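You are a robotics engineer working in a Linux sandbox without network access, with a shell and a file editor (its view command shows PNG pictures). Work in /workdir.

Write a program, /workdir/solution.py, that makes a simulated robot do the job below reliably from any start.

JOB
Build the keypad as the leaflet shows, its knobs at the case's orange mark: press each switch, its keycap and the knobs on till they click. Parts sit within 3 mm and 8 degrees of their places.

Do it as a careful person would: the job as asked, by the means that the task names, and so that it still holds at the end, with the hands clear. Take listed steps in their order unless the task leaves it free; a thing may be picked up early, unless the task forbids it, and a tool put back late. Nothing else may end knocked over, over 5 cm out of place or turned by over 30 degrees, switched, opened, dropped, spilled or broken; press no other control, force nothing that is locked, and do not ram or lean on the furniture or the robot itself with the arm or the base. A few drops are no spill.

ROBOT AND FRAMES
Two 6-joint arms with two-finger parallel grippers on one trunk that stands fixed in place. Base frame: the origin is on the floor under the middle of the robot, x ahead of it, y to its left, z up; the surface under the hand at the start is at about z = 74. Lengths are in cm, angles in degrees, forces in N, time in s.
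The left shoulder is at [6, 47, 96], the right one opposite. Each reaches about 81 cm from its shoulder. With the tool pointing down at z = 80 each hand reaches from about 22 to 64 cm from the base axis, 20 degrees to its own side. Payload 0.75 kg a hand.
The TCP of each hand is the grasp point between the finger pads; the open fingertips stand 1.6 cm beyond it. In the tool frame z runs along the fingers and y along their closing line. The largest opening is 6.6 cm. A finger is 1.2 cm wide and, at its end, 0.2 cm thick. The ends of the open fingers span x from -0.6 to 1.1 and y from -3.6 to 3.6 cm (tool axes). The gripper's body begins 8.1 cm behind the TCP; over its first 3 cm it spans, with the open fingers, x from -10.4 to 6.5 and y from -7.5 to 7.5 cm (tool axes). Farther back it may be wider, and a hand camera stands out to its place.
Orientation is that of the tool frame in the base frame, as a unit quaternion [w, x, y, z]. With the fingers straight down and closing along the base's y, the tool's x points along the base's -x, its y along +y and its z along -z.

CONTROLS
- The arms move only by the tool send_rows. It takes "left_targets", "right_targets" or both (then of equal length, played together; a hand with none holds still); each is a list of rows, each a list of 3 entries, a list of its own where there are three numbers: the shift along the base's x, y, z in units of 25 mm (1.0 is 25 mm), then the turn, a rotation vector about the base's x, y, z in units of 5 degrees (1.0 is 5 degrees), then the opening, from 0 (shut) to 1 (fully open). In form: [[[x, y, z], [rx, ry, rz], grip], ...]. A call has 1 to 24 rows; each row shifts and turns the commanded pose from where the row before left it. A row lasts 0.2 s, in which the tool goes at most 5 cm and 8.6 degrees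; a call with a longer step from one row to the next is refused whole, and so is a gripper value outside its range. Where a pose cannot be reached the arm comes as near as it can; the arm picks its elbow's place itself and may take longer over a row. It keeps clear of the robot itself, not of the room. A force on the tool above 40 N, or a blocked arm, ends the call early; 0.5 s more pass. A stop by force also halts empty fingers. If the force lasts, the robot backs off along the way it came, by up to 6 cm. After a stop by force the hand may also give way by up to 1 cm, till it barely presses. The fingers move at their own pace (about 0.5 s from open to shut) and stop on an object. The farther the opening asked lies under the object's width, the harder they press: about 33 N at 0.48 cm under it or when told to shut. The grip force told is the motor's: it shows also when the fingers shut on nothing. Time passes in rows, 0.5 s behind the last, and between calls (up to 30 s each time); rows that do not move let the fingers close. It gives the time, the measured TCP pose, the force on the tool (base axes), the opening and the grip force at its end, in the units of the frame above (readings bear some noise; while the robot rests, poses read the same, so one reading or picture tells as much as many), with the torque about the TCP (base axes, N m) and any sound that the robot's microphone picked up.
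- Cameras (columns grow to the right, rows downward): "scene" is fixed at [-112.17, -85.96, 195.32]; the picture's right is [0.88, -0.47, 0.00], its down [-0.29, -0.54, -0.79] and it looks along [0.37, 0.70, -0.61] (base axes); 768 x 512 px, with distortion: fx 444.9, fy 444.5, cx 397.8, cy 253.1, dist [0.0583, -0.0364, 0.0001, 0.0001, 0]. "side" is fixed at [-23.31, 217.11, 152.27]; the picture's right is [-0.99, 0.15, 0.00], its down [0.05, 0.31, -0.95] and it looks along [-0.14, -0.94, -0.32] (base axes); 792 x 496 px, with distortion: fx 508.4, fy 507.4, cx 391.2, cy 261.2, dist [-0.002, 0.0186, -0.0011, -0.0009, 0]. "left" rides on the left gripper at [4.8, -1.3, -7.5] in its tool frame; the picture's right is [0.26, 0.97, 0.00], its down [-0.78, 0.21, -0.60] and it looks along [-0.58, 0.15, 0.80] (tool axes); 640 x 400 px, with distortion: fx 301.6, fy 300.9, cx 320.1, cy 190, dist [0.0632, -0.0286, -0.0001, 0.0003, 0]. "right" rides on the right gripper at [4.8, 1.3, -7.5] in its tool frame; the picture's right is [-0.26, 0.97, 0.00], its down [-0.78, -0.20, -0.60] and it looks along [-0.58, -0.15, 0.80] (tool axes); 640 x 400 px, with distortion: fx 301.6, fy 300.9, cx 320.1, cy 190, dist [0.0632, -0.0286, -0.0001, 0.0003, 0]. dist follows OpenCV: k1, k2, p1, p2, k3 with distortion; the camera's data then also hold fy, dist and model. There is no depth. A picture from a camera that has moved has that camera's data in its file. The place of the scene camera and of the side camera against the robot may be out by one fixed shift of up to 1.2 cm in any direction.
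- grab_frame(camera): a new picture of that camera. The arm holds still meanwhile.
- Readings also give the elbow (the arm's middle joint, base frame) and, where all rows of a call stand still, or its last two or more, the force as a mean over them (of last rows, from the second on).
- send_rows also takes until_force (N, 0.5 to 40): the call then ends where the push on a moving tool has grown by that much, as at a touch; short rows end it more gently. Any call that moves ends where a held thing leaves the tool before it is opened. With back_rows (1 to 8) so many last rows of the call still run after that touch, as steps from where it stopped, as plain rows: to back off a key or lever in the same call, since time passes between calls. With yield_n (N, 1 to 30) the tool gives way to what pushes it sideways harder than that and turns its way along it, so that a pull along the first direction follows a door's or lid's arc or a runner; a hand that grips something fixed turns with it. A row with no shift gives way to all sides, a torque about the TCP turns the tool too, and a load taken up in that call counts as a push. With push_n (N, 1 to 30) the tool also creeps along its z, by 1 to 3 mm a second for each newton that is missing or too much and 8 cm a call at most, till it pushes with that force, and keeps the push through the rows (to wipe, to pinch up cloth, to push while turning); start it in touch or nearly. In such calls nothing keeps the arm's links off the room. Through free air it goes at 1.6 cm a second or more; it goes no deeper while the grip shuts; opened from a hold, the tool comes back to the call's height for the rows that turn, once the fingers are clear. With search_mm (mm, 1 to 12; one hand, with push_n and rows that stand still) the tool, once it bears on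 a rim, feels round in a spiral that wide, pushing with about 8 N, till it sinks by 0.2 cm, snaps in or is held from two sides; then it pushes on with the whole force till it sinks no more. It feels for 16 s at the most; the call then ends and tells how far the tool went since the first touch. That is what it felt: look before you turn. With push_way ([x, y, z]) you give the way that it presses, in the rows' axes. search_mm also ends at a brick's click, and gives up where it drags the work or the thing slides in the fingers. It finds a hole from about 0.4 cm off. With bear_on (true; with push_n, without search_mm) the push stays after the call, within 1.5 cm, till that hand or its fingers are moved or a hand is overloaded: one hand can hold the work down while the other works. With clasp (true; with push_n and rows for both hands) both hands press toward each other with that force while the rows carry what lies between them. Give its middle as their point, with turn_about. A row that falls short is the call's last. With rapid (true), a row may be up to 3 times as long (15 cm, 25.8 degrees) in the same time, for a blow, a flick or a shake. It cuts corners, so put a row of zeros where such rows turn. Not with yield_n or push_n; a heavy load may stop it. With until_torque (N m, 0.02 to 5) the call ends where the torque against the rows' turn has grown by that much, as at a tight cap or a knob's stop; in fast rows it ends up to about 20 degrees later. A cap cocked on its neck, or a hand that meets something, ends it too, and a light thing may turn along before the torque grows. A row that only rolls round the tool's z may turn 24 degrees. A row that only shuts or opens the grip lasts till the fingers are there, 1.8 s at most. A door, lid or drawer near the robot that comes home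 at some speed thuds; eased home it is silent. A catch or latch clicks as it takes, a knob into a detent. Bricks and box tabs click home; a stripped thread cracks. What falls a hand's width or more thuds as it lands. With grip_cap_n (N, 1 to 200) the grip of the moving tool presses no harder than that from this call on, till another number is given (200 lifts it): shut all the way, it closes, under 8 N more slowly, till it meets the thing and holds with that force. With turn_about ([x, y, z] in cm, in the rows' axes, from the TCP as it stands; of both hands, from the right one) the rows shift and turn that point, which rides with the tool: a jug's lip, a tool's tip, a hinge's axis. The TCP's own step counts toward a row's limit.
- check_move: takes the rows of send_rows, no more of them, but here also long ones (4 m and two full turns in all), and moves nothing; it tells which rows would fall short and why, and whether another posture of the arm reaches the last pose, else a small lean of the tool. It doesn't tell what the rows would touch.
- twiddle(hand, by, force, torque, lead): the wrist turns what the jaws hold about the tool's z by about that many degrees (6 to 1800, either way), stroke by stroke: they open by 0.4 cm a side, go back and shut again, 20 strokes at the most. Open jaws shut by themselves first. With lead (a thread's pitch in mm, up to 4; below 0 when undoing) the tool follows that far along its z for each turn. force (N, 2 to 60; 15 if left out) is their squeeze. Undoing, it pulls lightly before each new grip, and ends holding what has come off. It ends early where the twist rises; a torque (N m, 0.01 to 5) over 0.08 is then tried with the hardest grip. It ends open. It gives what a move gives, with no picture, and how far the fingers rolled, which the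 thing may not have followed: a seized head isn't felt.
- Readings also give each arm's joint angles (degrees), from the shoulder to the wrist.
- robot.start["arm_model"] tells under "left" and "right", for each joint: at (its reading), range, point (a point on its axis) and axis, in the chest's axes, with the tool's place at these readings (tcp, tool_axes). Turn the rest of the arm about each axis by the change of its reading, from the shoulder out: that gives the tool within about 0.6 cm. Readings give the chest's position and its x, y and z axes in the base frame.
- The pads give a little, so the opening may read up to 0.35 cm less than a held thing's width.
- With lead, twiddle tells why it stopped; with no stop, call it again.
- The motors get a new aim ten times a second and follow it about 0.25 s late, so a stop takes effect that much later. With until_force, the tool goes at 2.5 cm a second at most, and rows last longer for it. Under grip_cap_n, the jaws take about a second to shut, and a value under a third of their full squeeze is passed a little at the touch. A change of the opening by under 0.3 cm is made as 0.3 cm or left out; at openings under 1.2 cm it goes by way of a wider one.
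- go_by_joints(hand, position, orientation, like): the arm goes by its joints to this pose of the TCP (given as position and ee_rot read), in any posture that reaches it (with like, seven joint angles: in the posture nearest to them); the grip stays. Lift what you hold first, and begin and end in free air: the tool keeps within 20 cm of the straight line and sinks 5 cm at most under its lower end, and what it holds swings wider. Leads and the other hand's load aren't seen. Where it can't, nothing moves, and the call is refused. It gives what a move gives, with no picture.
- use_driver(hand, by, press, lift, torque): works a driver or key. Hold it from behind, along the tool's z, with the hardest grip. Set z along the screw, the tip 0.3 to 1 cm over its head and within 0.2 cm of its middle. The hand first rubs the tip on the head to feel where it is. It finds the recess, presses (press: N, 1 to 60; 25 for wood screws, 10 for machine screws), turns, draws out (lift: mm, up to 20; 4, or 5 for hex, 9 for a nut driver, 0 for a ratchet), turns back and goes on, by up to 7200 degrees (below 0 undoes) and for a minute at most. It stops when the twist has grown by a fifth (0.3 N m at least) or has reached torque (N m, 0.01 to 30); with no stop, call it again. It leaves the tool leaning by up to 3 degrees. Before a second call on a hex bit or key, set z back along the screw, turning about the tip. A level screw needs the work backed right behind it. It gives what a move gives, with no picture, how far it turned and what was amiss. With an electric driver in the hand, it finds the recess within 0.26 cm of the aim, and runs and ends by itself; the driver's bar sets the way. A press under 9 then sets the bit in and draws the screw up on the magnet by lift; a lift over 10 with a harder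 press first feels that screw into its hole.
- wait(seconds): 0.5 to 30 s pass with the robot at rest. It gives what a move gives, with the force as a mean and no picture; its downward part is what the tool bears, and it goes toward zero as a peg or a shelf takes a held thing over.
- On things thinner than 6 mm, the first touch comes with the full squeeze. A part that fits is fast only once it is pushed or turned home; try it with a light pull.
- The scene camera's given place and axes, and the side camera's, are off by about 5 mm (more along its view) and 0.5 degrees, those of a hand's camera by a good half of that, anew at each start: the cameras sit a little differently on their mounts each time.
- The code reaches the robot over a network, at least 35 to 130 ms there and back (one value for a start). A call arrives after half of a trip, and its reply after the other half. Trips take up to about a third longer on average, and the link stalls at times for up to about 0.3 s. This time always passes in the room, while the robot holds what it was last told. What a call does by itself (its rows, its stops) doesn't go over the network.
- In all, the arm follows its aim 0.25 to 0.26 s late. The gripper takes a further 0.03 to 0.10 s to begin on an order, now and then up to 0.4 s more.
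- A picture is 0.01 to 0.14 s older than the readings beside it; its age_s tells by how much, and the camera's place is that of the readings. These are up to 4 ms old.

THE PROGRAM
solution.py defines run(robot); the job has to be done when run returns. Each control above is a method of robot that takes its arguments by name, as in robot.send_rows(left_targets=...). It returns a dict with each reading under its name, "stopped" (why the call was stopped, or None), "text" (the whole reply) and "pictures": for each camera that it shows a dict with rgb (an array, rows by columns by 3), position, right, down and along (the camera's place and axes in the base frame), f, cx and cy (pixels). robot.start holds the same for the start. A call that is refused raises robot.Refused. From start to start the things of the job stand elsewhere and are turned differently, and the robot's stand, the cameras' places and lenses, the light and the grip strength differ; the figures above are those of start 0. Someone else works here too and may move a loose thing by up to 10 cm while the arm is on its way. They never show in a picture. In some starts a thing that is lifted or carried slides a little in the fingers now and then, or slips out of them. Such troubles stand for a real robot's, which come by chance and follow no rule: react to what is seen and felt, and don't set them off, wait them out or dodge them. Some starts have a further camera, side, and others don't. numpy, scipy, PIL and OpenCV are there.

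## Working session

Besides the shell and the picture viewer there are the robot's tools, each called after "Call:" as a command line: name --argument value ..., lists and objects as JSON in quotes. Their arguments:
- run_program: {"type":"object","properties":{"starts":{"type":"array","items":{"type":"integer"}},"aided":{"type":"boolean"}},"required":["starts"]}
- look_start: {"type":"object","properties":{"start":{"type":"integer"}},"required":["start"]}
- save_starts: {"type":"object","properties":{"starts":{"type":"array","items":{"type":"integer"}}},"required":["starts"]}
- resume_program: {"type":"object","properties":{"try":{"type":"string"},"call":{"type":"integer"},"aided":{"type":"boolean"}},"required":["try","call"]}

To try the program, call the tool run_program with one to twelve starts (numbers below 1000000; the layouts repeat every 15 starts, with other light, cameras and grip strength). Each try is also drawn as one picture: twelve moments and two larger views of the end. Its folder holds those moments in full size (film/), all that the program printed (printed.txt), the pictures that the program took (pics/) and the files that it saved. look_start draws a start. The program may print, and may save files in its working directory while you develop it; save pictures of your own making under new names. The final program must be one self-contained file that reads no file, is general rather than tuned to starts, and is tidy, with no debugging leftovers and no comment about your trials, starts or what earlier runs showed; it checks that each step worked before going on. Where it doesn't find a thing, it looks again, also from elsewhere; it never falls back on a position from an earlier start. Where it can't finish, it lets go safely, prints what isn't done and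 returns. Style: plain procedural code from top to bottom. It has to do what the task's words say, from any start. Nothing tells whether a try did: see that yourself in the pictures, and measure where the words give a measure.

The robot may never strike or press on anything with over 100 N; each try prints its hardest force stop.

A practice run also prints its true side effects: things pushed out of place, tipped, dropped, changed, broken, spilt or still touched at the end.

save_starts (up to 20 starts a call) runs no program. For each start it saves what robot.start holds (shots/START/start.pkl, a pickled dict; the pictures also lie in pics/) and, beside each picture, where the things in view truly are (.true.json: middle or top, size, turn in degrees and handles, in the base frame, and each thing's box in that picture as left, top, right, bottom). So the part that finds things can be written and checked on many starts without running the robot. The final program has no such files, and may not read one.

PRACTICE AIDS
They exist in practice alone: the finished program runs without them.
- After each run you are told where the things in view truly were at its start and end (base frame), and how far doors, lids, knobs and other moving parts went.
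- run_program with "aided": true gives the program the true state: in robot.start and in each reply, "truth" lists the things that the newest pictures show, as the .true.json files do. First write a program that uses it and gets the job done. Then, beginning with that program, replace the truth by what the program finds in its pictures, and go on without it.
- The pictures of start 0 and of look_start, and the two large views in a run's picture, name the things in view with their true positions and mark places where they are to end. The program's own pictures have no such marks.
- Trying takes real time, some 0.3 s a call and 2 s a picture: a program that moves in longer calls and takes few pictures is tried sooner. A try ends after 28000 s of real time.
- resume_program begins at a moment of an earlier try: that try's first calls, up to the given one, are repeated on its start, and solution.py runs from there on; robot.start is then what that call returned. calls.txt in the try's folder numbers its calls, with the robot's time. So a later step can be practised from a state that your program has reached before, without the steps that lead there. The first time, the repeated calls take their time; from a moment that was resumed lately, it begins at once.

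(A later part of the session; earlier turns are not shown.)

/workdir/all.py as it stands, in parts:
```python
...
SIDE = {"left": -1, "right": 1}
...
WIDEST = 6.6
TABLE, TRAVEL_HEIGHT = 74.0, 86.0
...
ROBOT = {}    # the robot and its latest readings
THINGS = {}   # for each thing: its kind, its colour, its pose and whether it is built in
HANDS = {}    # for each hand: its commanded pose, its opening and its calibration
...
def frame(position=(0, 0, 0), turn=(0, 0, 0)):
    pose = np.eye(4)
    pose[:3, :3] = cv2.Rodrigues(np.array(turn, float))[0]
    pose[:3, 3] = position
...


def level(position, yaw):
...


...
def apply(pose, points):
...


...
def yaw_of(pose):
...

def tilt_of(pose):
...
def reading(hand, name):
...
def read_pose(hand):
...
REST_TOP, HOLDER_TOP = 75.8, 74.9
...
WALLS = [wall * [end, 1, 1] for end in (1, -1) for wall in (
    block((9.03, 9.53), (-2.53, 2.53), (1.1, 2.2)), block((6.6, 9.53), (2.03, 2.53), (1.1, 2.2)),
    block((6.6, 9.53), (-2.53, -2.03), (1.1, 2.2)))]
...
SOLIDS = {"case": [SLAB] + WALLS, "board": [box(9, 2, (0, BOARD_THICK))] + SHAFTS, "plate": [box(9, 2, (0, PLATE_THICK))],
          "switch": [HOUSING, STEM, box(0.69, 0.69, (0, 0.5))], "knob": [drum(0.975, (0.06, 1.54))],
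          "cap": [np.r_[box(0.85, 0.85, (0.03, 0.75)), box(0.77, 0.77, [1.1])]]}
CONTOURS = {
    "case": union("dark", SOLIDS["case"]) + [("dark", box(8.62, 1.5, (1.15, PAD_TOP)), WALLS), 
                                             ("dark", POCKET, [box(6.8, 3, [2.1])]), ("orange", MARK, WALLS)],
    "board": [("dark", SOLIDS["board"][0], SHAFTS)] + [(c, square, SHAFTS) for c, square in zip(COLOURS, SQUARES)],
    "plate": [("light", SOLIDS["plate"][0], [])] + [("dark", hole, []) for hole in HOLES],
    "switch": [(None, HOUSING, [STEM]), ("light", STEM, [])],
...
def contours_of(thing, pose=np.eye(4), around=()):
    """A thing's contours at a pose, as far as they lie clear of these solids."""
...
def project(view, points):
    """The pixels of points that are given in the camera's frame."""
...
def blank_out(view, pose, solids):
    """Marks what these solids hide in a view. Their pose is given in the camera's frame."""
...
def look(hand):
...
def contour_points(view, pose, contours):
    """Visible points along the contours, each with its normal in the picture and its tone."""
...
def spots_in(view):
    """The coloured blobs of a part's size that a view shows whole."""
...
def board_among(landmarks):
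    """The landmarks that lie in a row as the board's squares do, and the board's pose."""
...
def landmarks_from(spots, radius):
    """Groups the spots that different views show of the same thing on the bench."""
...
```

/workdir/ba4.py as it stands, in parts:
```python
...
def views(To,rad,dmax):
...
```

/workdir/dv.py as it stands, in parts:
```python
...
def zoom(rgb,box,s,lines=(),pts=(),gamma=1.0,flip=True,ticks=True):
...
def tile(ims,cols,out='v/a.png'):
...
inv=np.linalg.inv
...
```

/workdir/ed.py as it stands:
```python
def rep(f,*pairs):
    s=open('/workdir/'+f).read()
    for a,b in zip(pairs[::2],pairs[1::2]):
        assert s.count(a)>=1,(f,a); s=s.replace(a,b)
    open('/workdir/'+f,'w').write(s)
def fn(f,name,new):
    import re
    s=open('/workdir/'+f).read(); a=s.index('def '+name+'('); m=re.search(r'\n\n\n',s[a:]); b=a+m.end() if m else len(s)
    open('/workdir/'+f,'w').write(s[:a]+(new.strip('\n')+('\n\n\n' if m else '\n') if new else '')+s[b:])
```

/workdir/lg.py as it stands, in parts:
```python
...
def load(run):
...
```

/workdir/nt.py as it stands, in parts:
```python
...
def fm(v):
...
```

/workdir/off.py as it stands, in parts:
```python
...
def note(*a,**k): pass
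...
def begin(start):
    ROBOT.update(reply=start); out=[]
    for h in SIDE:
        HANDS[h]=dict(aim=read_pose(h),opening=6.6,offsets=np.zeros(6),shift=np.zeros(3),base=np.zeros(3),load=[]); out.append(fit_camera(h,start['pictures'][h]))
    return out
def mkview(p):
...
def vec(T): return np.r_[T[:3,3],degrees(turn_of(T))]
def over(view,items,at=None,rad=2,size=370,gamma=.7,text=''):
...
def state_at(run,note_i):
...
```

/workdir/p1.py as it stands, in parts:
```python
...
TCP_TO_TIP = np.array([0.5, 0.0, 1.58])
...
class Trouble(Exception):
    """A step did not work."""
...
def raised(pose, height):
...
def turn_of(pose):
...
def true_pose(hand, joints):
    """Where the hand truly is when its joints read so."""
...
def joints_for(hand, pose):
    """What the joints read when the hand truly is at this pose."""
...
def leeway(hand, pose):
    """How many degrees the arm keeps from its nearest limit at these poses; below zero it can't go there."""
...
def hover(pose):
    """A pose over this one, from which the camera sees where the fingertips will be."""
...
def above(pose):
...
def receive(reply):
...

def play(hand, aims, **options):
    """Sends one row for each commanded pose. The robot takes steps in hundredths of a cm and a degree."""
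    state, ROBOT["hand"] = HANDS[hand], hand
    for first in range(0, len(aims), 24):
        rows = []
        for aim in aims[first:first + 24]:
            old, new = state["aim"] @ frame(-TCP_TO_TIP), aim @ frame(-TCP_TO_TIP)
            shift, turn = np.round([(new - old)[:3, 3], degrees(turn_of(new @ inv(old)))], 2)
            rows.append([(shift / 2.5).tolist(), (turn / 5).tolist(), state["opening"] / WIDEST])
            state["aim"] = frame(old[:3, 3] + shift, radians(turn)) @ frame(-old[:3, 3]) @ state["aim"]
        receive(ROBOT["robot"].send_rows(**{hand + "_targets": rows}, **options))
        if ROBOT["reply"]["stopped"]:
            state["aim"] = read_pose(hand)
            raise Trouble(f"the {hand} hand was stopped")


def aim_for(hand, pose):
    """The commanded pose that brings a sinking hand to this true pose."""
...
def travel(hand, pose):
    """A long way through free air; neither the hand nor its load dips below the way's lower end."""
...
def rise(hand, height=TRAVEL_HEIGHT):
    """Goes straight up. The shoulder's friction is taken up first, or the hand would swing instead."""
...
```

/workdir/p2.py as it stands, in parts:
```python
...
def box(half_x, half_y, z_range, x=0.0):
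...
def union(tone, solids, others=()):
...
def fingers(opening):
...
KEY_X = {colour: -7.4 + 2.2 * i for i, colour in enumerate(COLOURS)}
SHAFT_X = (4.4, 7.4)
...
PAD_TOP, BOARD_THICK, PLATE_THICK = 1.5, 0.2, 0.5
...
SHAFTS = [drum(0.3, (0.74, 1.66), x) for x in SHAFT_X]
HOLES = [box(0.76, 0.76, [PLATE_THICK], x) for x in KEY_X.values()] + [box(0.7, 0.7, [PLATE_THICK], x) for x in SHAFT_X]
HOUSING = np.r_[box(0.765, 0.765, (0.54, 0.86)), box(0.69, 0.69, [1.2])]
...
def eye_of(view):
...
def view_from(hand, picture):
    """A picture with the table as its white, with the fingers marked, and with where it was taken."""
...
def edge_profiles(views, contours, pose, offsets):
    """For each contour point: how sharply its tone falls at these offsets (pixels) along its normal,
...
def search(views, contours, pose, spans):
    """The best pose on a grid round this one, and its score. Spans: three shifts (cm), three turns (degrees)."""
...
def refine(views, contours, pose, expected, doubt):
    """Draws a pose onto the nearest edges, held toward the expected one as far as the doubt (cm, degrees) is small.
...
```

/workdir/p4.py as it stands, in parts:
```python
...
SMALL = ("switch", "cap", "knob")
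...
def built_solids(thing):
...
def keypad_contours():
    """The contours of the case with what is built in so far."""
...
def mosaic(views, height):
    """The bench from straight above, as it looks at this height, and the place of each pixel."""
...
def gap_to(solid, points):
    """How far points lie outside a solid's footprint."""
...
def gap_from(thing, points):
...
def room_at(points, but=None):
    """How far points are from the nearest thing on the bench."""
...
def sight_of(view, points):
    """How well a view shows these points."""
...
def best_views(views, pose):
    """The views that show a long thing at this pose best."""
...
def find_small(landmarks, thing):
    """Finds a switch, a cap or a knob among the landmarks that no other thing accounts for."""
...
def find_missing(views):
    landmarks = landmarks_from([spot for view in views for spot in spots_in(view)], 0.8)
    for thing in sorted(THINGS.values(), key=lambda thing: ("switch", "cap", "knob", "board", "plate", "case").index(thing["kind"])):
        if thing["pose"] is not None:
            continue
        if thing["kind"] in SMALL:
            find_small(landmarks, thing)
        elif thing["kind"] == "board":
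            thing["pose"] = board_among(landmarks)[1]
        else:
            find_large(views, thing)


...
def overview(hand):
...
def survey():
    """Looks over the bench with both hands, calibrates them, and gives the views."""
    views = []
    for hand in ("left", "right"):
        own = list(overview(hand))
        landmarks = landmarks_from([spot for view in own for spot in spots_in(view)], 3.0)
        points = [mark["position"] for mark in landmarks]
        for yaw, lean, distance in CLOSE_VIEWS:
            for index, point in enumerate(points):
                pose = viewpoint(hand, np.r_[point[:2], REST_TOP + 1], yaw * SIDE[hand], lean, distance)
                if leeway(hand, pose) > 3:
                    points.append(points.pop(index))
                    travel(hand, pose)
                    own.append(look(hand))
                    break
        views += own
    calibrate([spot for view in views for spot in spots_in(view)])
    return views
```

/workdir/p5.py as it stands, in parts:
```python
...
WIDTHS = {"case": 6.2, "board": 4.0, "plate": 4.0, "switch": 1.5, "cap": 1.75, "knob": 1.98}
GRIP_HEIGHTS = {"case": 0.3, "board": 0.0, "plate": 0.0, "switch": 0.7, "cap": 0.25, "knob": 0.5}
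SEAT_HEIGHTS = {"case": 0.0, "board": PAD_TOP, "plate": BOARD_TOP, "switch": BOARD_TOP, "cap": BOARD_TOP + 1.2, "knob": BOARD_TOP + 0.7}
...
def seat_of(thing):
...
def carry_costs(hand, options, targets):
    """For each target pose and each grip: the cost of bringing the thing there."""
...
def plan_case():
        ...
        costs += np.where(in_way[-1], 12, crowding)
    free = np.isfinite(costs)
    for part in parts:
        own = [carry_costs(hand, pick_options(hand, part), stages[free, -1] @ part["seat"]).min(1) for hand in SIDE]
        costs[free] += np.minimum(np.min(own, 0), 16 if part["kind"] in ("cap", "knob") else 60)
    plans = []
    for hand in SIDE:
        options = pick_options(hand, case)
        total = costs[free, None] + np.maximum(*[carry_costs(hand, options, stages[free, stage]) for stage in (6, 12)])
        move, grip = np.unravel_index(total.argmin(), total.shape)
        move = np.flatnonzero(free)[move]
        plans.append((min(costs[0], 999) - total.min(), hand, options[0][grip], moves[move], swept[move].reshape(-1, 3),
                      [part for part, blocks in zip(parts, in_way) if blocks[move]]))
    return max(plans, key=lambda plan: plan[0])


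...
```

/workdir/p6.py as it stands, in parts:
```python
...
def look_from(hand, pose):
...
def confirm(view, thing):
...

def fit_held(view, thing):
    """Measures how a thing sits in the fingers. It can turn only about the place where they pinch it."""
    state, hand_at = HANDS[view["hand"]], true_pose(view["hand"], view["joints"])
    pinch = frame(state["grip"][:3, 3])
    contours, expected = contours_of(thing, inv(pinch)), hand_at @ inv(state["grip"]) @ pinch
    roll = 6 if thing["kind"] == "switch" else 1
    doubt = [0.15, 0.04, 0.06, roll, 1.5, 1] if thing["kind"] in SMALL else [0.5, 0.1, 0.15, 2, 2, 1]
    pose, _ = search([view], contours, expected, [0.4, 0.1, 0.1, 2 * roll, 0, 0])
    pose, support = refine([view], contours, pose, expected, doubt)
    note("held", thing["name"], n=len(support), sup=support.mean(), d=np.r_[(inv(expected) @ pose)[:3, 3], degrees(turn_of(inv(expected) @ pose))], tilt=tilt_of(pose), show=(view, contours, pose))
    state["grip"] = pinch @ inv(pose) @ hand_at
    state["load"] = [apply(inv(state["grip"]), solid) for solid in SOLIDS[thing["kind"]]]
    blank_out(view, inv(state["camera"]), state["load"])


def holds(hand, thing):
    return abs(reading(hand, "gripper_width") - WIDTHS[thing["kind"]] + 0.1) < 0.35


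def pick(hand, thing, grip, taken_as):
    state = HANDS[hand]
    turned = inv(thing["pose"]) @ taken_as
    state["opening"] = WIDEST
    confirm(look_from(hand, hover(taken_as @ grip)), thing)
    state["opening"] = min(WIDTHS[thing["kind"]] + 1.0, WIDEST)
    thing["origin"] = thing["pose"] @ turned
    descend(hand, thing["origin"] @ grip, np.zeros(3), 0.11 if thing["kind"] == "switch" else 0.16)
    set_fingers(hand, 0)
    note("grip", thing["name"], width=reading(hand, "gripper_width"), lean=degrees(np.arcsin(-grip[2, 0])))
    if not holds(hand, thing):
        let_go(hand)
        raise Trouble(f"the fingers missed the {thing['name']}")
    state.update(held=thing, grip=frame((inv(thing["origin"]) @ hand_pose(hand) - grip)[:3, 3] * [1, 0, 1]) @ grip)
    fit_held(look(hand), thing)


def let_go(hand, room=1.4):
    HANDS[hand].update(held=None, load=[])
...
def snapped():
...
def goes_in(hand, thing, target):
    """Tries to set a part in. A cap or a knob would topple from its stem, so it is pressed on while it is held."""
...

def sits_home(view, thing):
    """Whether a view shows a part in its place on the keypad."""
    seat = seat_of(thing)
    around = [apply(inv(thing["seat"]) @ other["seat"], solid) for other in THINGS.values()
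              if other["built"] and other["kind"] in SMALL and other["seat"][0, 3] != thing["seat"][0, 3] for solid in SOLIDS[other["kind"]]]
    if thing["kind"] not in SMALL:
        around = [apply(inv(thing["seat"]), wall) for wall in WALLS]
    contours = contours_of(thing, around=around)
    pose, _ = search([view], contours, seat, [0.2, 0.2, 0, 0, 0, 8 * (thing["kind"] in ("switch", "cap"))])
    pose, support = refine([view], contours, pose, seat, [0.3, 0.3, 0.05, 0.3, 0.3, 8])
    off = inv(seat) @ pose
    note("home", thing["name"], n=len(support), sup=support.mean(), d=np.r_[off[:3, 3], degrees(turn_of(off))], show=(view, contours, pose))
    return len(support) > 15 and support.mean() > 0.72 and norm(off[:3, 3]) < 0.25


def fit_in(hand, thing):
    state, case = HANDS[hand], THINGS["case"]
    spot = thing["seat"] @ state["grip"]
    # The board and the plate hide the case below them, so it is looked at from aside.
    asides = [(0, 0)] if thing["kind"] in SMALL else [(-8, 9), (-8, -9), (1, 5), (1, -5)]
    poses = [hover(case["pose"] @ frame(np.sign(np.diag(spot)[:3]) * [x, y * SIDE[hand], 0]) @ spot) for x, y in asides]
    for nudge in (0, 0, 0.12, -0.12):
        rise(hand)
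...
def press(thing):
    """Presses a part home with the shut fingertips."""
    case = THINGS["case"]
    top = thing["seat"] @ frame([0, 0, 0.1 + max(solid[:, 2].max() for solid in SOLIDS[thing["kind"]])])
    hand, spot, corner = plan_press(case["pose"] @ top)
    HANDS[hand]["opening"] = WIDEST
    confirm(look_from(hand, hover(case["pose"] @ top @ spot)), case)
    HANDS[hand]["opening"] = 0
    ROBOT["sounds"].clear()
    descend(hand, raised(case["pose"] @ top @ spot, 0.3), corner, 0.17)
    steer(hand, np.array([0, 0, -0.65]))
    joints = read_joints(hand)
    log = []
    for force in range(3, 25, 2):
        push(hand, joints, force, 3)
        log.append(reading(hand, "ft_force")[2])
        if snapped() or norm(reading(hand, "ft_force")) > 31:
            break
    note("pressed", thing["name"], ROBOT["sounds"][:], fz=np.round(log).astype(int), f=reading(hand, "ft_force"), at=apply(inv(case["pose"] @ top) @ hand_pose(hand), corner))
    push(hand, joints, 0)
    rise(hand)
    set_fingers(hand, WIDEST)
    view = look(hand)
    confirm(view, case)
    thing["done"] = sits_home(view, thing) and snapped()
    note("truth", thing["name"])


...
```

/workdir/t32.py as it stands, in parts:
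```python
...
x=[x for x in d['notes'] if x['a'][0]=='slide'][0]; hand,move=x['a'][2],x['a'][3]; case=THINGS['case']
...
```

```bash
cd /workdir && python - <<'EOF'
from ed import *
fn('p2.py','fit_camera','''
def fit_camera(hand, views):
    """Finds how the camera sits against the open fingers, from the silhouette that these views have in common."""
    view = dict(views[0], image=np.median([view["image"] for view in views], 0), clear=views[0]["clear"].copy())
    view["clear"][3:-3, 3:-3] = 1
    contours, expected = union("dark", fingers(reading(hand, "gripper_width"))), eye_of(view) @ inv(HANDS[hand]["told"])
    pose, _ = search([view], contours, expected, [0.8, 0.8, 0.8, 0, 0, 0])
    for _ in range(2):
        pose, _ = search([view], contours, pose, [0.2, 0.2, 0.3, 0, 0, 0])
        pose, support = refine([view], contours, pose, expected, [0.3, 0.3, 0.3, 0.5, 0.5, 0.5])
    HANDS[hand]["camera"] = HANDS[hand]["mount"] = inv(pose) @ eye_of(view)
    note("camera", hand, sup=support.mean())
    return support.mean()


def wake(hand):
    """Sets up what is known of a hand at the start."""
    picture = ROBOT["reply"]["pictures"][hand]
    eye = frame(picture["position"])
    eye[:3, :3] = Rotation.from_matrix(np.transpose([picture[k] for k in ("right", "down", "along")])).as_matrix()
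    told = inv(read_pose(hand)) @ eye
    HANDS[hand] = {"aim": read_pose(hand), "opening": WIDEST, "held": None, "grip": None, "load": [],
                   "told": told, "camera": told, "offsets": np.zeros(6), "shift": np.zeros(3), "base": np.zeros(3)}
    return fit_camera(hand, [view_from(hand, picture)])
''')
rep('off.py',"HANDS[h]=dict(aim=read_pose(h),opening=6.6,offsets=np.zeros(6),shift=np.zeros(3),base=np.zeros(3),load=[]); out.append(fit_camera(h,start['pictures'][h]))","out.append(wake(h))")
rep('p2.py','HOLES = [box(0.76, 0.76, [PLATE_THICK], x) for x in KEY_X.values()] + [box(0.7, 0.7, [PLATE_THICK], x) for x in SHAFT_X]','HOLES = [box(0.72, 0.72, [0.48], x) for x in KEY_X.values()] + [box(0.68, 0.68, [0.48], x) for x in SHAFT_X]')
EOF
cat > t34.py <<'EOF'
from off import *
for r in sorted(glob.glob('runs/03[03]*/')):
    r=r[5:]; D,P=lg.load(r); s=begin(D['start']); o=[]
    for h in SIDE:
        m=HANDS[h]['mount']; V=[mkview(p) for p in P if p['h']==h][:7]; ROBOT['reply']=D['start']; s.append(fit_camera(h,V)); o.append(vec(m@inv(HANDS[h]['mount'])))
    print(r,np.round(s,2),*o)
EOF
python t34.py
```

```text
030_start30/ [0.99 0.98 1.   1.  ] [ 0.    0.   -0.   -0.01  0.01 -0.  ] [ 0.   -0.   -0.   -0.01  0.02 -0.  ]
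030_start31/ [1.   0.98 1.   1.  ] [-0.   -0.    0.   -0.   -0.01  0.  ] [ 0.    0.   -0.01 -0.03 -0.   -0.02]
030_start32/ [0.98 0.98 1.   0.98] [-0.   -0.    0.01  0.   -0.02 -0.01] [ 0.   -0.    0.   -0.01  0.01 -0.01]
030_start33/ [0.98 1.   0.99 1.  ] [-0.    0.    0.    0.   -0.01  0.  ] [ 0.   -0.   -0.   -0.01  0.03 -0.  ]
030_start34/ [0.99 0.97 1.   0.98] [ 0.   -0.    0.    0.02  0.    0.  ] [ 0.   -0.   -0.   -0.    0.   -0.02]
030_start37/ [0.97 0.97 1.   1.  ] [-0.    0.    0.    0.01 -0.04  0.02] [ 0.   -0.   -0.   -0.    0.02  0.01]
033_start14/ [0.95 0.97 0.99 1.  ] [-0.    0.   -0.    0.03 -0.04  0.03] [ 0.   -0.   -0.   -0.01  0.01 -0.01]
033_start22/ [0.91 0.98 1.   1.  ] [-0.   -0.    0.    0.   -0.03  0.01] [ 0.   -0.   -0.   -0.02  0.02 -0.01]
033_start33/ [0.98 1.   0.99 1.  ] [-0.    0.    0.    0.   -0.01  0.  ] [ 0.   -0.   -0.   -0.01  0.03 -0.  ]
033_start36/ [0.95 0.98 0.95 0.99] [ 0.   -0.    0.    0.02 -0.   -0.  ] [ 0.   -0.   -0.   -0.06  0.02 -0.08]
033_start38/ [0.96 0.96 1.   1.  ] [-0.    0.    0.   -0.   -0.03  0.01] [ 0.   -0.   -0.   -0.01  0.   -0.01]
033_start39/ [1.   0.98 1.   1.  ] [ 0.    0.    0.    0.01 -0.01  0.01] [ 0.   -0.   -0.   -0.01  0.02 -0.01]
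033_start42/ [1.   0.99 1.   0.98] [ 0.   -0.    0.    0.01  0.   -0.  ] [ 0.   -0.   -0.   -0.01 -0.   -0.  ]
033_start43/ [1.   0.99 1.   1.  ] [ 0.   -0.    0.01 -0.04  0.01 -0.04] [ 0.   -0.   -0.    0.    0.02 -0.  ]
```

```bash
cd /workdir && cat > t35.py <<'EOF'
from off import *
D,P=lg.load('033_start36/'); s=begin(D['start']); h='left'
V=[mkview(p) for p in P if p['h']==h][:7]; ROBOT['reply']=D['start']; fit_camera(h,V); print(vec(HANDS[h]['told']@inv(HANDS[h]['mount'])))
v=V[2]; v['clear'][:]=1; c=union('dark',fingers(6.59)); S=inv(HANDS[h]['mount'])
cv2.imwrite('v/a.png',zoom(v['lens']['rgb'],(100,20,560,400),2.4,pts=[(project(v,apply(S,contour_points(v,S,c)[0])),(0,255,0))],gamma=.7,ticks=False))
EOF
python t35.py
```

```text
[-0.26  0.09  0.9   0.27  0.09 -0.1 ]
```

View /workdir/v/a.png

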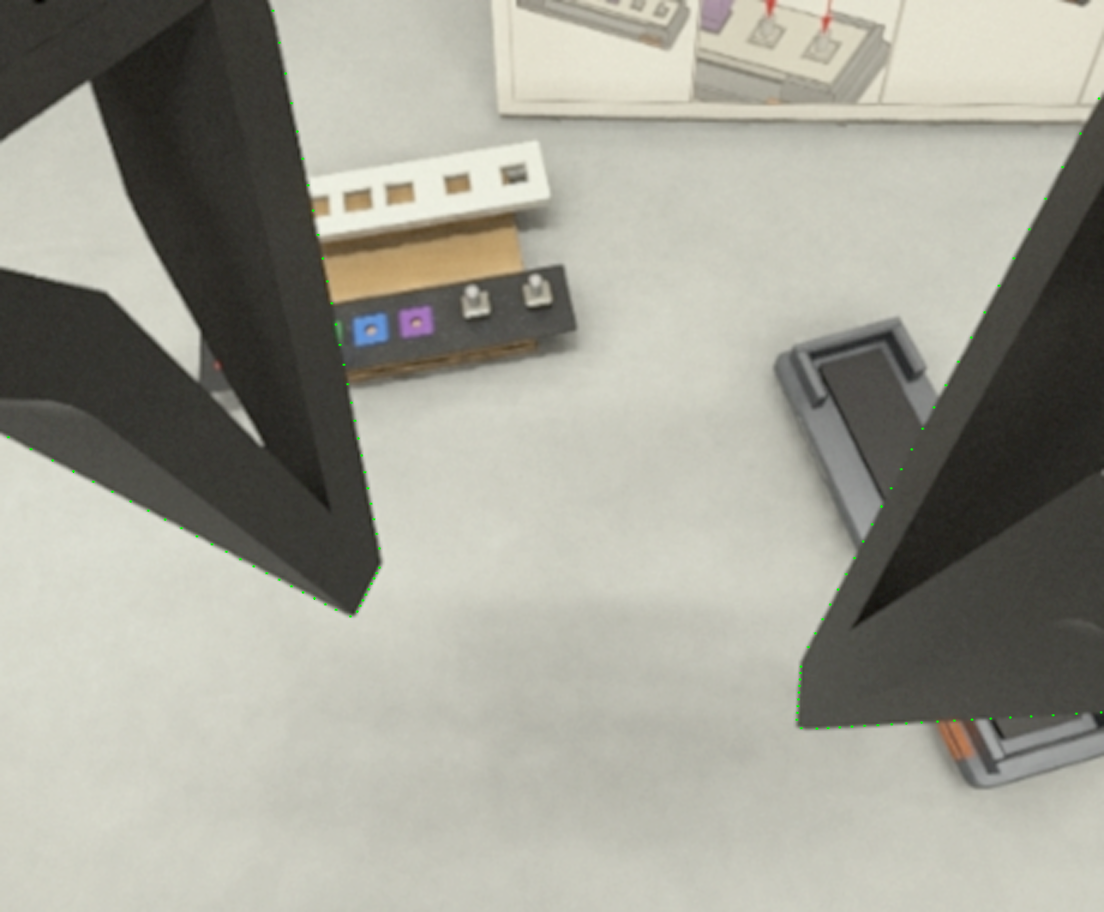

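```bash
cd /workdir && python - <<'EOF'
from ed import *
fn('p2.py','search','''
def search(views, contours, pose, spans, steps=12):
    """The best pose on a grid round this one, and its score. Spans: three shifts (cm), three turns (degrees)."""
    spans = np.r_[spans[:3], radians(spans[3:])]
    offsets = np.arange(-50, 50.1, 0.5)
    falls, slopes = edge_profiles(views, contours, pose, offsets)
    if len(falls) < 8:
        return pose, 0.0
    reaches = spans * np.percentile(abs(slopes), 90, axis=0)
    counts = np.minimum(np.ceil(reaches / 1.2), steps).astype(int)
    grid = np.stack(np.meshgrid(*[np.linspace(-s, s, 2 * n + 1) for s, n in zip(spans, counts)]), -1).reshape(-1, 6)
    # The coarser the grid, the farther an edge draws.
    sharp, width = np.tanh(np.maximum(falls - 0.03, 0) / 0.25), int(2 * (reaches / np.maximum(counts, 1)).max()) - 1
    merit = np.max([sharp] + [np.roll(sharp, k, 1) * (1 - abs(k) / width) for k in range(1 - width, width)], 0)
    score = -0.04 * len(falls) * norm(grid[:, :3], axis=1)
    for row, slope in zip(merit, slopes):
        score += row.take(np.round(2 * (grid @ slope - offsets[0])).astype(int), mode="clip")
    best = grid[score.argmax()]
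    return pose @ frame(best[:3], best[3:]), score.max() / len(merit)
''')
rep('p2.py','''    pose, _ = search([view], contours, expected, [0.8, 0.8, 0.8, 0, 0, 0])
    for _ in range(2):
        pose, _ = search([view], contours, pose, [0.2, 0.2, 0.3, 0, 0, 0])
        pose, support = refine([view], contours, pose, expected, [0.3, 0.3, 0.3, 0.5, 0.5, 0.5])
''','''    pose = expected
    for span in (1.2, 0.6, 0.2):
        pose, _ = search([view], contours, pose, [span, span, 1.5 * span, 0, 0, 0])
    for _ in range(2):
        pose, support = refine([view], contours, pose, expected, [0.3, 0.3, 0.5, 0.5, 0.5, 0.5])
''')
EOF
cat > t35.py <<'EOF'
from off import *
rng=np.random.default_rng(0)
for r in ('033_start36/','033_start22/','033_start14/'):
  D,P=lg.load(r); s=begin(D['start'])
  for h in SIDE:
    V=[mkview(p) for p in P if p['h']==h][:7]; ROBOT['reply']=D['start']; s=fit_camera(h,V); m=HANDS[h]['mount']; out=[]; t=time.time()
    v0=view_from(h,D['start']['pictures'][h])
    for k in range(8):
        HANDS[h]['told']=frame(rng.uniform(-1,1,3)*[1.1,1.1,1.6],radians(rng.normal(0,.3,3)))@m
        for W in (V,[v0]): fit_camera(h,W); out.append(norm((inv(m)-inv(HANDS[h]['mount']))[:3,3]))
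    print(r,h,round(s,2),np.array(out),time.time()-t)
EOF
python t35.py
```

```text
033_start36/ left 0.95 [0.01 0.01 0.   0.   0.   0.   0.01 0.01 0.   0.   0.01 0.01 0.   0.   0.01 0.01] 0.9252111911773682
033_start36/ right 0.99 [0.   0.   0.01 0.01 0.01 0.01 0.   0.01 0.01 0.01 0.   0.01 0.01 0.01 0.01 0.01] 0.8716342449188232
033_start22/ left 1.0 [0.01 0.02 0.   0.   0.01 0.01 0.   0.   0.   0.01 0.   0.   0.01 0.   0.   0.  ] 0.8320291042327881
033_start22/ right 1.0 [0.   0.   0.   0.   0.   0.   0.01 0.01 0.01 0.01 0.   0.   0.   0.   0.01 0.01] 0.7983334064483643
033_start14/ left 0.99 [0.   0.   0.01 0.   0.   0.   0.01 0.   0.   0.   0.   0.   0.   0.   0.01 0.01] 0.8463559150695801
033_start14/ right 1.0 [0.01 0.01 0.   0.01 0.01 0.01 0.01 0.01 0.   0.   0.01 0.26 0.   0.   0.   0.01] 0.7870504856109619
```

```bash
cd /workdir && python - <<'EOF'
from ed import *
fn('p4.py','find_large','''
def spot_outline(views, thing, height):
    """The pose at this height whose outline the mosaic shows best: dark for the case, light for the plate."""
    kind = thing["kind"]
    image, places = mosaic(views, height + SOLIDS[kind][0][:, 2].max())
    image = np.minimum(image[..., 2], 1.4) if kind == "plate" else -np.clip(image.mean(2), 0.5, 0.85)
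    hollow = box(8.1, 0.75, [0]) if kind == "plate" else SOLIDS["plate"][0] * THINGS["plate"]["built"]
    free, candidates = room_at(places, thing) > 1.0, []
    patch = np.stack(np.meshgrid(*[np.arange(-11, 11.1, 0.25)] * 2, [0], indexing="ij"), -1)[:, :, 0]
    for yaw in range(0, 180, 3):
        points = apply(level([0, 0, 0], -yaw), patch)
        gap = gap_to(SOLIDS[kind][0], points)
        inside = (gap == 0) & (gap_to(hollow, points) > 0)
        outside = (gap < 1) & ~inside
        score = free * cv2.filter2D(image, -1, inside / inside.sum() - outside / outside.sum())
        candidates.append((score.max(), level([*places.reshape(-1, 3)[score.argmax(), :2], height], yaw)))
    return max(candidates, key=lambda candidate: candidate[0])[1]


def find_large(views, thing, pose):
    """Finds the case, the board or the plate near this pose, either way round. A part that fell may lie aslant."""
    kind, views, ends = thing["kind"], best_views(views, pose), []
    spans = np.array([1.2, 1.2, 0, 0, 0, 3] if kind == "case" else [1.2, 1.2, 1, 15, 6, 3])
    for yaw in (0, 180):
        end = pose @ level([0, 0, 0], yaw)
        for scale in (1, 0.6, 0.3, 0.15):
            end, _ = search(views, outline_of(thing), end, scale * spans, 2)
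        # The mark, the squares and the holes tell one end from the other.
        ends.append(search(views, CONTOURS[kind][-1 if kind == "case" else 1:], end, [0.15, 0.15, 0, 0, 0, 0]))
    (_, worse), (pose, better) = sorted(ends, key=lambda end: end[1])
    note("ends", kind, scores=[worse, better])
    trial = dict(thing, pose=pose)
    if better > worse + 0.1 and fit_thing(views, trial):
        thing["pose"] = trial["pose"]
''')
fn('p4.py','find_missing','''
def find_missing(views):
    """Looks in these views for every thing whose place isn't known, beginning with those that are easy to tell."""
    landmarks = landmarks_from([spot for view in views for spot in spots_in(view)], 0.8)
    case, board, plate, *parts = THINGS.values()
    for part in parts:
        if part["pose"] is None:
            find_small(landmarks, part)
    squares, pose = board_among(landmarks)
    if board["pose"] is None and squares:
        find_large(views, board, pose)
    for thing, height in ((plate, REST_TOP), (plate, TABLE), (plate, TABLE + 0.9), (case, TABLE)):
        if thing["pose"] is None:
            find_large(views, thing, spot_outline(views, thing, height))
''')
fn('p4.py','fit_thing','''
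def fit_thing(views, thing, reach=1.0):
    """Corrects a thing's pose if the views show it within reach (cm) of where it is expected."""
    contours, kind = outline_of(thing), thing["kind"]
    turn = {"knob": 0.01, "cap": 15, "switch": 15}.get(kind, 3)
    pose, _ = max((search(views, contours, thing["pose"] @ level([0, 0, 0], yaw), [reach, reach, 0, 0, 0, turn])
                   for yaw in ((0, 30, -30) if turn == 15 else (0,))), key=lambda found: found[1])
    pose, _ = search(views, contours, pose, [0.2, 0.2, 0, 0, 0, turn / 3])
    if tilt_of(pose) > 2.5:
        expected, loose = pose, [0.3, 3, 1]
    else:
        expected, loose = level(pose[:3, 3], yaw_of(pose)), [0.01] * 3 if kind in SMALL else [0.15, 0.3, 0.3]
    pose, support = refine(views, contours, pose, expected, [1, 1, *loose, turn])
    found = len(support) > 35 and support.mean() > 0.72
    note("fit", thing["name"], found, n=len(support), sup=support.mean() if len(support) else 0, moved=(pose - thing["pose"])[:3, 3], yaw=yaw_of(inv(thing["pose"]) @ pose), tilt=tilt_of(pose), show=(views[-1], contours, pose))
    if found:
        thing["pose"] = pose
    return found


def outline_of(thing):
    return keypad_contours() if thing["kind"] == "case" else contours_of(thing)
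''')
EOF
cat > t36.py <<'EOF'
import off
from off import *
import nt
def note(*a,**k):
    if a[1] in('case','board','plate'): print('    ',*a,{x:nt.fm(y) for x,y in k.items() if x in('n','sup','tilt','scores')})
off.note=note
for r in sys.argv[1:]:
    d,P=lg.load(r); ids=[i for i,x in enumerate(d['notes']) if x['a'][0]=='found'][:2]
    for i in ids:
        state_at(r,i); n=d['notes'][i]['n']; V=[mkview(p) for p in [p for p in P if p['i']<n][(-14 if i!=ids[0] else 0):]]; old={}
        for t in THINGS.values():
            if not t['built']: old[t['name']]=t['pose']; t['pose']=None
        t0=time.time(); find_missing(V); print(r,i,'%.1fs'%(time.time()-t0),[k for k,t in THINGS.items() if t['pose'] is None],{k:vec(inv(old[k])@THINGS[k]['pose']) for k in old if k in('case','board','plate') and old[k] is not None and THINGS[k]['pose'] is not None and abs(vec(inv(old[k])@THINGS[k]['pose'])).max()>.7})
EOF
python t36.py 033_start38/ 033_start39/ 030_start34/ 033_start14/ 033_start22/ 033_start43/
```

```text
     ends board {'scores': '[0.15 0.87]'}
     fit board True {'n': '1491', 'sup': '0.97', 'tilt': '0.06'}
     ends plate {'scores': '[0.44 0.99]'}
     fit plate True {'n': '1626', 'sup': '0.95', 'tilt': '0.14'}
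     ends case {'scores': '[0.00 0.89]'}
     fit case True {'n': '1189', 'sup': '0.94', 'tilt': '0.13'}
033_start38/ 16 4.0s [] {}
     ends plate {'scores': '[0.42 0.98]'}
     fit plate True {'n': '1693', 'sup': '0.95', 'tilt': '0.20'}
     ends case {'scores': '[0.00 0.87]'}
     fit case True {'n': '1653', 'sup': '1.00', 'tilt': '0.07'}
033_start38/ 69 3.1s [] {}
     ends board {'scores': '[0.15 0.84]'}
     fit board True {'n': '1425', 'sup': '0.99', 'tilt': '0.35'}
     ends plate {'scores': '[0.44 0.99]'}
     fit plate True {'n': '1536', 'sup': '0.98', 'tilt': '0.14'}
     ends case {'scores': '[0.00 0.83]'}
     fit case True {'n': '1031', 'sup': '0.88', 'tilt': '0.18'}
033_start39/ 16 4.3s [] {}
     ends case {'scores': '[0.00 0.68]'}
     fit case True {'n': '2168', 'sup': '0.97', 'tilt': '0.20'}
033_start39/ 222 2.9s [] {}
     ends board {'scores': '[0.15 0.87]'}
     fit board True {'n': '1418', 'sup': '0.96', 'tilt': '0.20'}
     ends plate {'scores': '[0.46 0.99]'}
     fit plate True {'n': '1718', 'sup': '0.93', 'tilt': '0.13'}
     ends case {'scores': '[0.00 0.88]'}
     fit case True {'n': '960', 'sup': '0.93', 'tilt': '0.13'}
030_start34/ 16 4.2s [] {'board': array([-0.01, -0.24,  0.01, -0.06,  0.19, -3.61])}
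     ends case {'scores': '[0.00 0.64]'}
     fit case True {'n': '2246', 'sup': '0.97', 'tilt': '0.25'}
030_start34/ 263 2.8s [] {}
     ends board {'scores': '[0.16 0.89]'}
     fit board True {'n': '1511', 'sup': '0.99', 'tilt': '0.31'}
     ends plate {'scores': '[0.56 0.99]'}
     fit plate True {'n': '1591', 'sup': '0.98', 'tilt': '0.14'}
     ends case {'scores': '[0.00 0.84]'}
     fit case True {'n': '1198', 'sup': '0.96', 'tilt': '0.17'}
033_start14/ 16 4.1s [] {}
     ends board {'scores': '[0.13 0.87]'}
     fit board True {'n': '1217', 'sup': '0.95', 'tilt': '1.14'}
     ends plate {'scores': '[0.44 0.99]'}
     fit plate True {'n': '972', 'sup': '0.99', 'tilt': '0.11'}
     ends case {'scores': '[0.00 0.67]'}
     fit case True {'n': '1157', 'sup': '0.95', 'tilt': '0.28'}
033_start14/ 47 3.0s [] {'board': array([ 0.17, -0.1 ,  0.  ,  1.09,  0.32, -0.54])}
     ends board {'scores': '[0.16 0.88]'}
     fit board True {'n': '1510', 'sup': '0.99', 'tilt': '0.33'}
     ends plate {'scores': '[0.45 1.00]'}
     fit plate True {'n': '1600', 'sup': '0.97', 'tilt': '0.05'}
     ends case {'scores': '[0.00 0.93]'}
     fit case True {'n': '1081', 'sup': '0.93', 'tilt': '0.17'}
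033_start22/ 16 4.2s [] {'board': array([ 0.02, -0.06, -0.01,  0.13,  0.3 , -1.33])}
     ends plate {'scores': '[0.46 0.99]'}
     fit plate True {'n': '867', 'sup': '0.99', 'tilt': '0.08'}
     ends case {'scores': '[0.00 0.85]'}
     fit case True {'n': '1787', 'sup': '0.98', 'tilt': '0.16'}
033_start22/ 75 2.6s [] {}
     ends board {'scores': '[0.16 0.85]'}
     fit board True {'n': '1392', 'sup': '0.96', 'tilt': '0.28'}
     ends plate {'scores': '[0.44 0.98]'}
     fit plate True {'n': '1420', 'sup': '0.95', 'tilt': '0.15'}
     ends case {'scores': '[0.00 0.68]'}
     fit case True {'n': '1161', 'sup': '0.91', 'tilt': '0.16'}
033_start43/ 16 3.9s [] {}
     ends board {'scores': '[0.13 0.85]'}
     fit board True {'n': '1015', 'sup': '0.96', 'tilt': '0.04'}
     ends plate {'scores': '[0.49 0.97]'}
     fit plate True {'n': '818', 'sup': '0.95', 'tilt': '0.09'}
     ends case {'scores': '[0.00 0.00]'}
033_start43/ 53 2.5s ['case'] {}
```

```bash
cd /workdir && cat > t37.py <<'EOF'
from off import *
d,P=state_at('033_start43/',53); n=d['notes'][53]['n']; V=[mkview(p) for p in [p for p in P if p['i']<n][-14:]]
case=THINGS['case']; p=spot_outline(V,case,TABLE); print(vec(inv(case['pose'])@p))
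W=best_views(V,p); tile([over(v,[(outline_of(case),case['pose'])],size=700) for v in W],2)
EOF
python t37.py
```

```text
[  16.36   32.7     0.04    0.01    0.06 -160.25]
```

View /workdir/v/a.png

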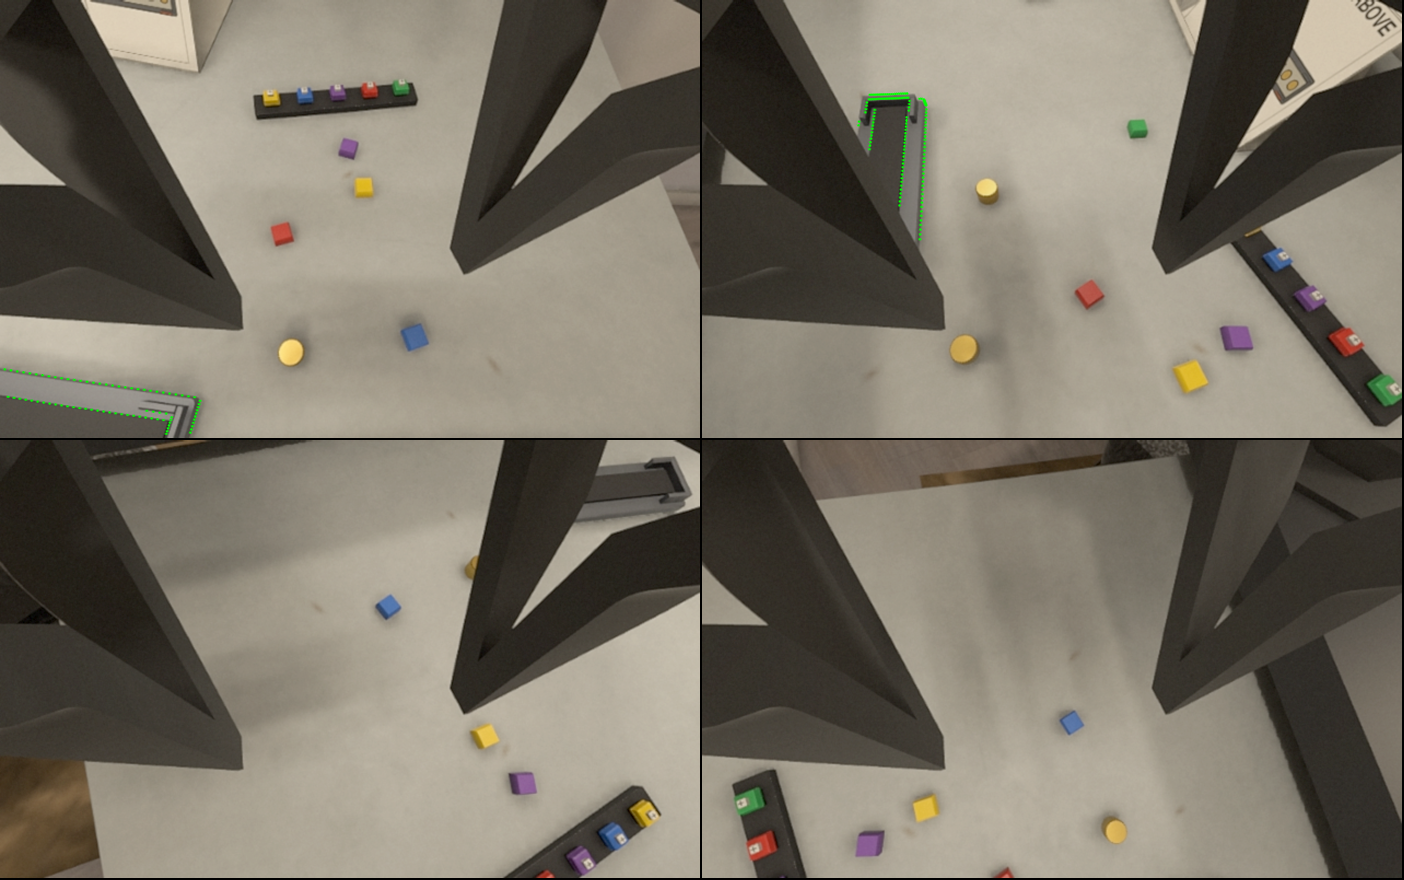

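```bash
cd /workdir && python - <<'EOF'
from ed import *
fn('p4.py','spot_outline','''
def likely_poses(views, thing, height):
    """The poses at this height whose outline the mosaic shows best: dark for the case, light for the plate."""
    kind = thing["kind"]
    image, places = mosaic(views, height + SOLIDS[kind][0][:, 2].max())
    image = np.minimum(image[..., 2], 1.4) if kind == "plate" else -np.clip(image.mean(2), 0.5, 0.85)
    hollow = box(8.1, 0.75, [0]) if kind == "plate" else SOLIDS["plate"][0] * THINGS["plate"]["built"]
    patch = np.stack(np.meshgrid(*[np.arange(-11, 11.1, 0.25)] * 2, [0], indexing="ij"), -1)[:, :, 0]
    yaws, scores = range(0, 180, 3), []
    for yaw in yaws:
        points = apply(level([0, 0, 0], -yaw), patch)
        gap = gap_to(SOLIDS[kind][0], points)
        inside = (gap == 0) & (gap_to(hollow, points) > 0)
        outside = (gap < 1) & ~inside
        scores.append(cv2.filter2D(image, -1, inside / inside.sum() - outside / outside.sum()))
    best, poses = np.max(scores, 0) * (room_at(places, thing) > 1), []
    for _ in range(3):
        peak = np.unravel_index(best.argmax(), best.shape)
        poses.append(level([*places[peak][:2], height], yaws[np.argmax(scores, 0)[peak]]))
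        best *= gap_from(dict(thing, pose=poses[-1]), places) > 1
    return poses
''')
rep('p4.py','''    for thing, height in ((plate, REST_TOP), (plate, TABLE), (plate, TABLE + 0.9), (case, TABLE)):
        if thing["pose"] is None:
            find_large(views, thing, spot_outline(views, thing, height))
''','''    for thing, height in ((plate, REST_TOP), (plate, TABLE), (case, TABLE)):
        poses = likely_poses(views, thing, height) if thing["pose"] is None else []
        while poses and thing["pose"] is None:
            find_large(views, thing, poses.pop(0))
''')
fn('p1.py','play','''
def play(hand, aims, **options):
    """Sends one row for each commanded pose. The robot takes steps in hundredths of a cm and a degree."""
    state, ROBOT["hand"] = HANDS[hand], hand
    for first in range(0, len(aims), 24):
        rows, old = [], state["aim"] @ frame(-TCP_TO_TIP)
        for aim in aims[first:first + 24]:
            new = aim @ frame(-TCP_TO_TIP)
            shift, turn = np.round([(new - old)[:3, 3], degrees(turn_of(new @ inv(old)))], 2)
            rows.append([(shift / 2.5).tolist(), (turn / 5).tolist(), state["opening"] / WIDEST])
            old = frame(old[:3, 3] + shift, radians(turn)) @ frame(-old[:3, 3]) @ old
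        receive(ROBOT["robot"].send_rows(**{hand + "_targets": rows}, **options))
        state["aim"] = old @ frame(TCP_TO_TIP)
        if ROBOT["reply"]["stopped"]:
            state["aim"] = read_pose(hand)
            raise Trouble(f"the {hand} hand was stopped")
''')
rep('p5.py','''        total = costs[free, None] + np.maximum(*[carry_costs(hand, options, stages[free, stage]) for stage in (6, 12)])
''','''        total = costs[free, None] + carry_costs(hand, options, stages[free, -1])
        for stage in range(2, 12, 2):
            total[leeway(hand, stages[free, stage, None] @ options[0]) < 1] = np.inf
''')
fn('p6.py','fit_held','''
def fit_held(view, thing):
    """Measures how a thing sits in the fingers. It can turn only about the place where they pinch it."""
    state, hand_at = HANDS[view["hand"]], true_pose(view["hand"], view["joints"])
    pinch = frame(state["grip"][:3, 3])
    contours, expected = contours_of(thing, inv(pinch)), hand_at @ inv(state["grip"]) @ pinch
    if thing["kind"] == "plate":    # in the hand's shadow its rim is no lighter than the table
        contours = contours[1:]
    roll = {"switch": 6, "plate": 0.5}.get(thing["kind"], 1)
    doubt = [0.15, 0.04, 0.06, roll, 1.5, 1] if thing["kind"] in SMALL else [0.5, 0.05, 0.15, roll, 3, 0.5]
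    pose, _ = search([view], contours, expected, [0.4, 0.1, 0.1, 2 * roll, 0, 0] if thing["kind"] in SMALL else [0.5, 0, 0.3, 0, 8, 0])
    pose, support = refine([view], contours, pose, expected, doubt)
    note("held", thing["name"], n=len(support), sup=support.mean(), d=np.r_[(inv(expected) @ pose)[:3, 3], degrees(turn_of(inv(expected) @ pose))], tilt=tilt_of(pose), show=(view, contours, pose))
    state["grip"] = pinch @ inv(pose) @ hand_at
    state["load"] = [apply(inv(state["grip"]), solid) for solid in SOLIDS[thing["kind"]]]
    return without_load(view)


def without_load(view):
    state = HANDS[view["hand"]]
    blank_out(view, inv(state["camera"]), state["load"])
    return view
''')
rep('p6.py','''    fit_held(look(hand), thing)


def let_go''','''    return fit_held(look(hand), thing)


def let_go''')
fn('p6.py','sits_home','''
def sits_home(view, thing):
    """Whether a view shows a part in its place on the keypad. The case is measured by what else it shows."""
    thing["built"] = False
    beside = dict(view, clear=view["clear"].copy())
    blank_out(beside, inv(eye_of(view)) @ seat_of(thing), SOLIDS[thing["kind"]])
    fit_thing([beside], THINGS["case"], 0.5)
    around = [solid for other in THINGS.values() for solid in built_solids(other)
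              if other["kind"] in SMALL and other["seat"][0, 3] != thing["seat"][0, 3]]
    contours = contours_of(thing, around=[apply(inv(thing["seat"]), solid) for solid in (around if thing["kind"] in SMALL else WALLS)])
    seat = seat_of(thing)
    pose, _ = search([view], contours, seat, [0.2, 0.2, 0, 0, 0, 8 * (thing["kind"] in ("switch", "cap"))])
    pose, support = refine([view], contours, pose, seat, [0.3, 0.3, 0.05, 0.3, 0.3, 8 * (thing["kind"] != "knob") + 0.1])
    off = inv(seat) @ pose
    corners = SOLIDS[thing["kind"]][0]
    thing["built"] = len(support) > 15 and support.mean() > 0.72 and norm(apply(off, corners) - corners, axis=1).max() < 0.3
    note("truth", thing["name"])
    note("home", thing["name"], thing["built"], n=len(support), sup=support.mean(), d=np.r_[off[:3, 3], degrees(turn_of(off))], far=norm(apply(off, corners) - corners, axis=1).max(), show=(view, contours, pose))
    if not thing["built"]:
        thing["pose"] = raised(seat, 0.3)
        raise Trouble(f"the {thing['name']} doesn't sit in its place")
''')
fn('p6.py','fit_in','''
def look_past_load(hand, thing, view):
    """The board and the plate hide the case below them, so the hand moves aside to see that it is still there."""
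    case = THINGS["case"]
    rim = apply(case["pose"], [[x, y, 1] for x in range(-10, 11, 2) for y in (-3, 3)])
    poses = [above(seat_of(thing) @ level([x, y, 0], yaw) @ HANDS[hand]["grip"])
             for x in range(-12, 13, 4) for y in range(-12, 13, 4) for yaw in (-30, 0, 30)]
    poses = [pose for pose in poses if leeway(hand, pose) > 0]
    poses.sort(key=lambda pose: -sight_of(dict(view, joints=joints_for(hand, pose)), rim))
    for pose in poses[:9:4]:
        rise(hand)
        travel(hand, pose)
        if fit_thing([without_load(look(hand))], dict(case), 0.6):
            return
    case["pose"] = None
    raise Trouble("the case isn't where it was")


def fit_in(hand, thing):
    state, case = HANDS[hand], THINGS["case"]
    spot = thing["seat"] @ state["grip"]
    for nudge in (0, 0, 0.12, -0.12):
        rise(hand)
        view = fit_held(look_from(hand, hover(case["pose"] @ spot)), thing)
        if thing["kind"] in SMALL:
            confirm(view, case)
        if goes_in(hand, thing, seat_of(thing) @ frame([nudge, 0, 0])):
            break
    else:
        raise Trouble(f"the {thing['name']} doesn't go in")
    thing["built"] = True
    let_go(hand, 2.5)
    sits_home(look_from(hand, hover(case["pose"] @ spot)), thing)
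    thing["done"] = thing["kind"] not in SMALL or snapped()
''')
rep('p6.py','''    view = look(hand)
    confirm(view, case)
    thing["done"] = sits_home(view, thing) and snapped()
    note("truth", thing["name"])
''','''    sits_home(look(hand), thing)
    thing["done"] = snapped()
''','''    pick(hand, thing, grip, taken_as)
    fit_in(hand, thing)
''','''    if thing["kind"] in SMALL:
        pick(hand, thing, grip, taken_as)
    else:
        confirm(look_from(hand, hover(seat @ grip)), case)
        look_past_load(hand, thing, pick(hand, thing, grip, taken_as))
    fit_in(hand, thing)
''','''        HANDS[hand] = {"aim": read_pose(hand), "opening": WIDEST, "held": None, "grip": None, "load": [],
                       "offsets": np.zeros(6), "shift": np.zeros(3), "base": np.zeros(3)}
        fit_camera(hand, robot.start["pictures"][hand])
''','''        wake(hand)
''','sits_home','check_seat')
rep('p4.py','''        own = list(overview(hand))
''','''        own = list(overview(hand))
        fit_camera(hand, own)
''')
rep('p5.py','"board": 0.0, "plate": 0.0,','"board": -0.12, "plate": 0.03,')
EOF
python t36.py 033_start43/ | tail -4; cat t29.py; sh mk
```

```text
     ends case {'scores': '[0.00 0.00]'}
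     ends case {'scores': '[0.00 0.73]'}
     fit case True {'n': '1143', 'sup': '0.92', 'tilt': '0.04'}
033_start43/ 53 3.1s [] {}
# offline fit_held against truth
from off import *
import off
from nt import TN
for run in sys.argv[2:]:
    d,P=lg.load(run); N=d['notes']
    for i,x in enumerate(N):
        if x['a'][0]=='held' and sys.argv[1] in x['a'][1]:
            p=[p for p in P if p['i']<x['n']][-1]; h=p['h']; first='pick' in p['tag']; g=HANDS[h]['grip'] if not first else None
            HANDS.update(x['state'][0]); THINGS.update(x['state'][1])
            if not first: HANDS[h]['grip']=g
            out={}; off.note=lambda *a,**k: out.update(k); fit_held(mkview(p),THINGS[x['a'][1]])
            print(*(('\n',run[4:],i,x['a'][1]) if first else '|'),'%.2f>%.2f'%(x['k']['sup'],out['sup']),out['d'][:5] if first else '','tilt %.0f'%out['tilt'],[t['tilt'] for t in p['truth'] if t['name']==TN(x['a'][1])],end=' ')
```

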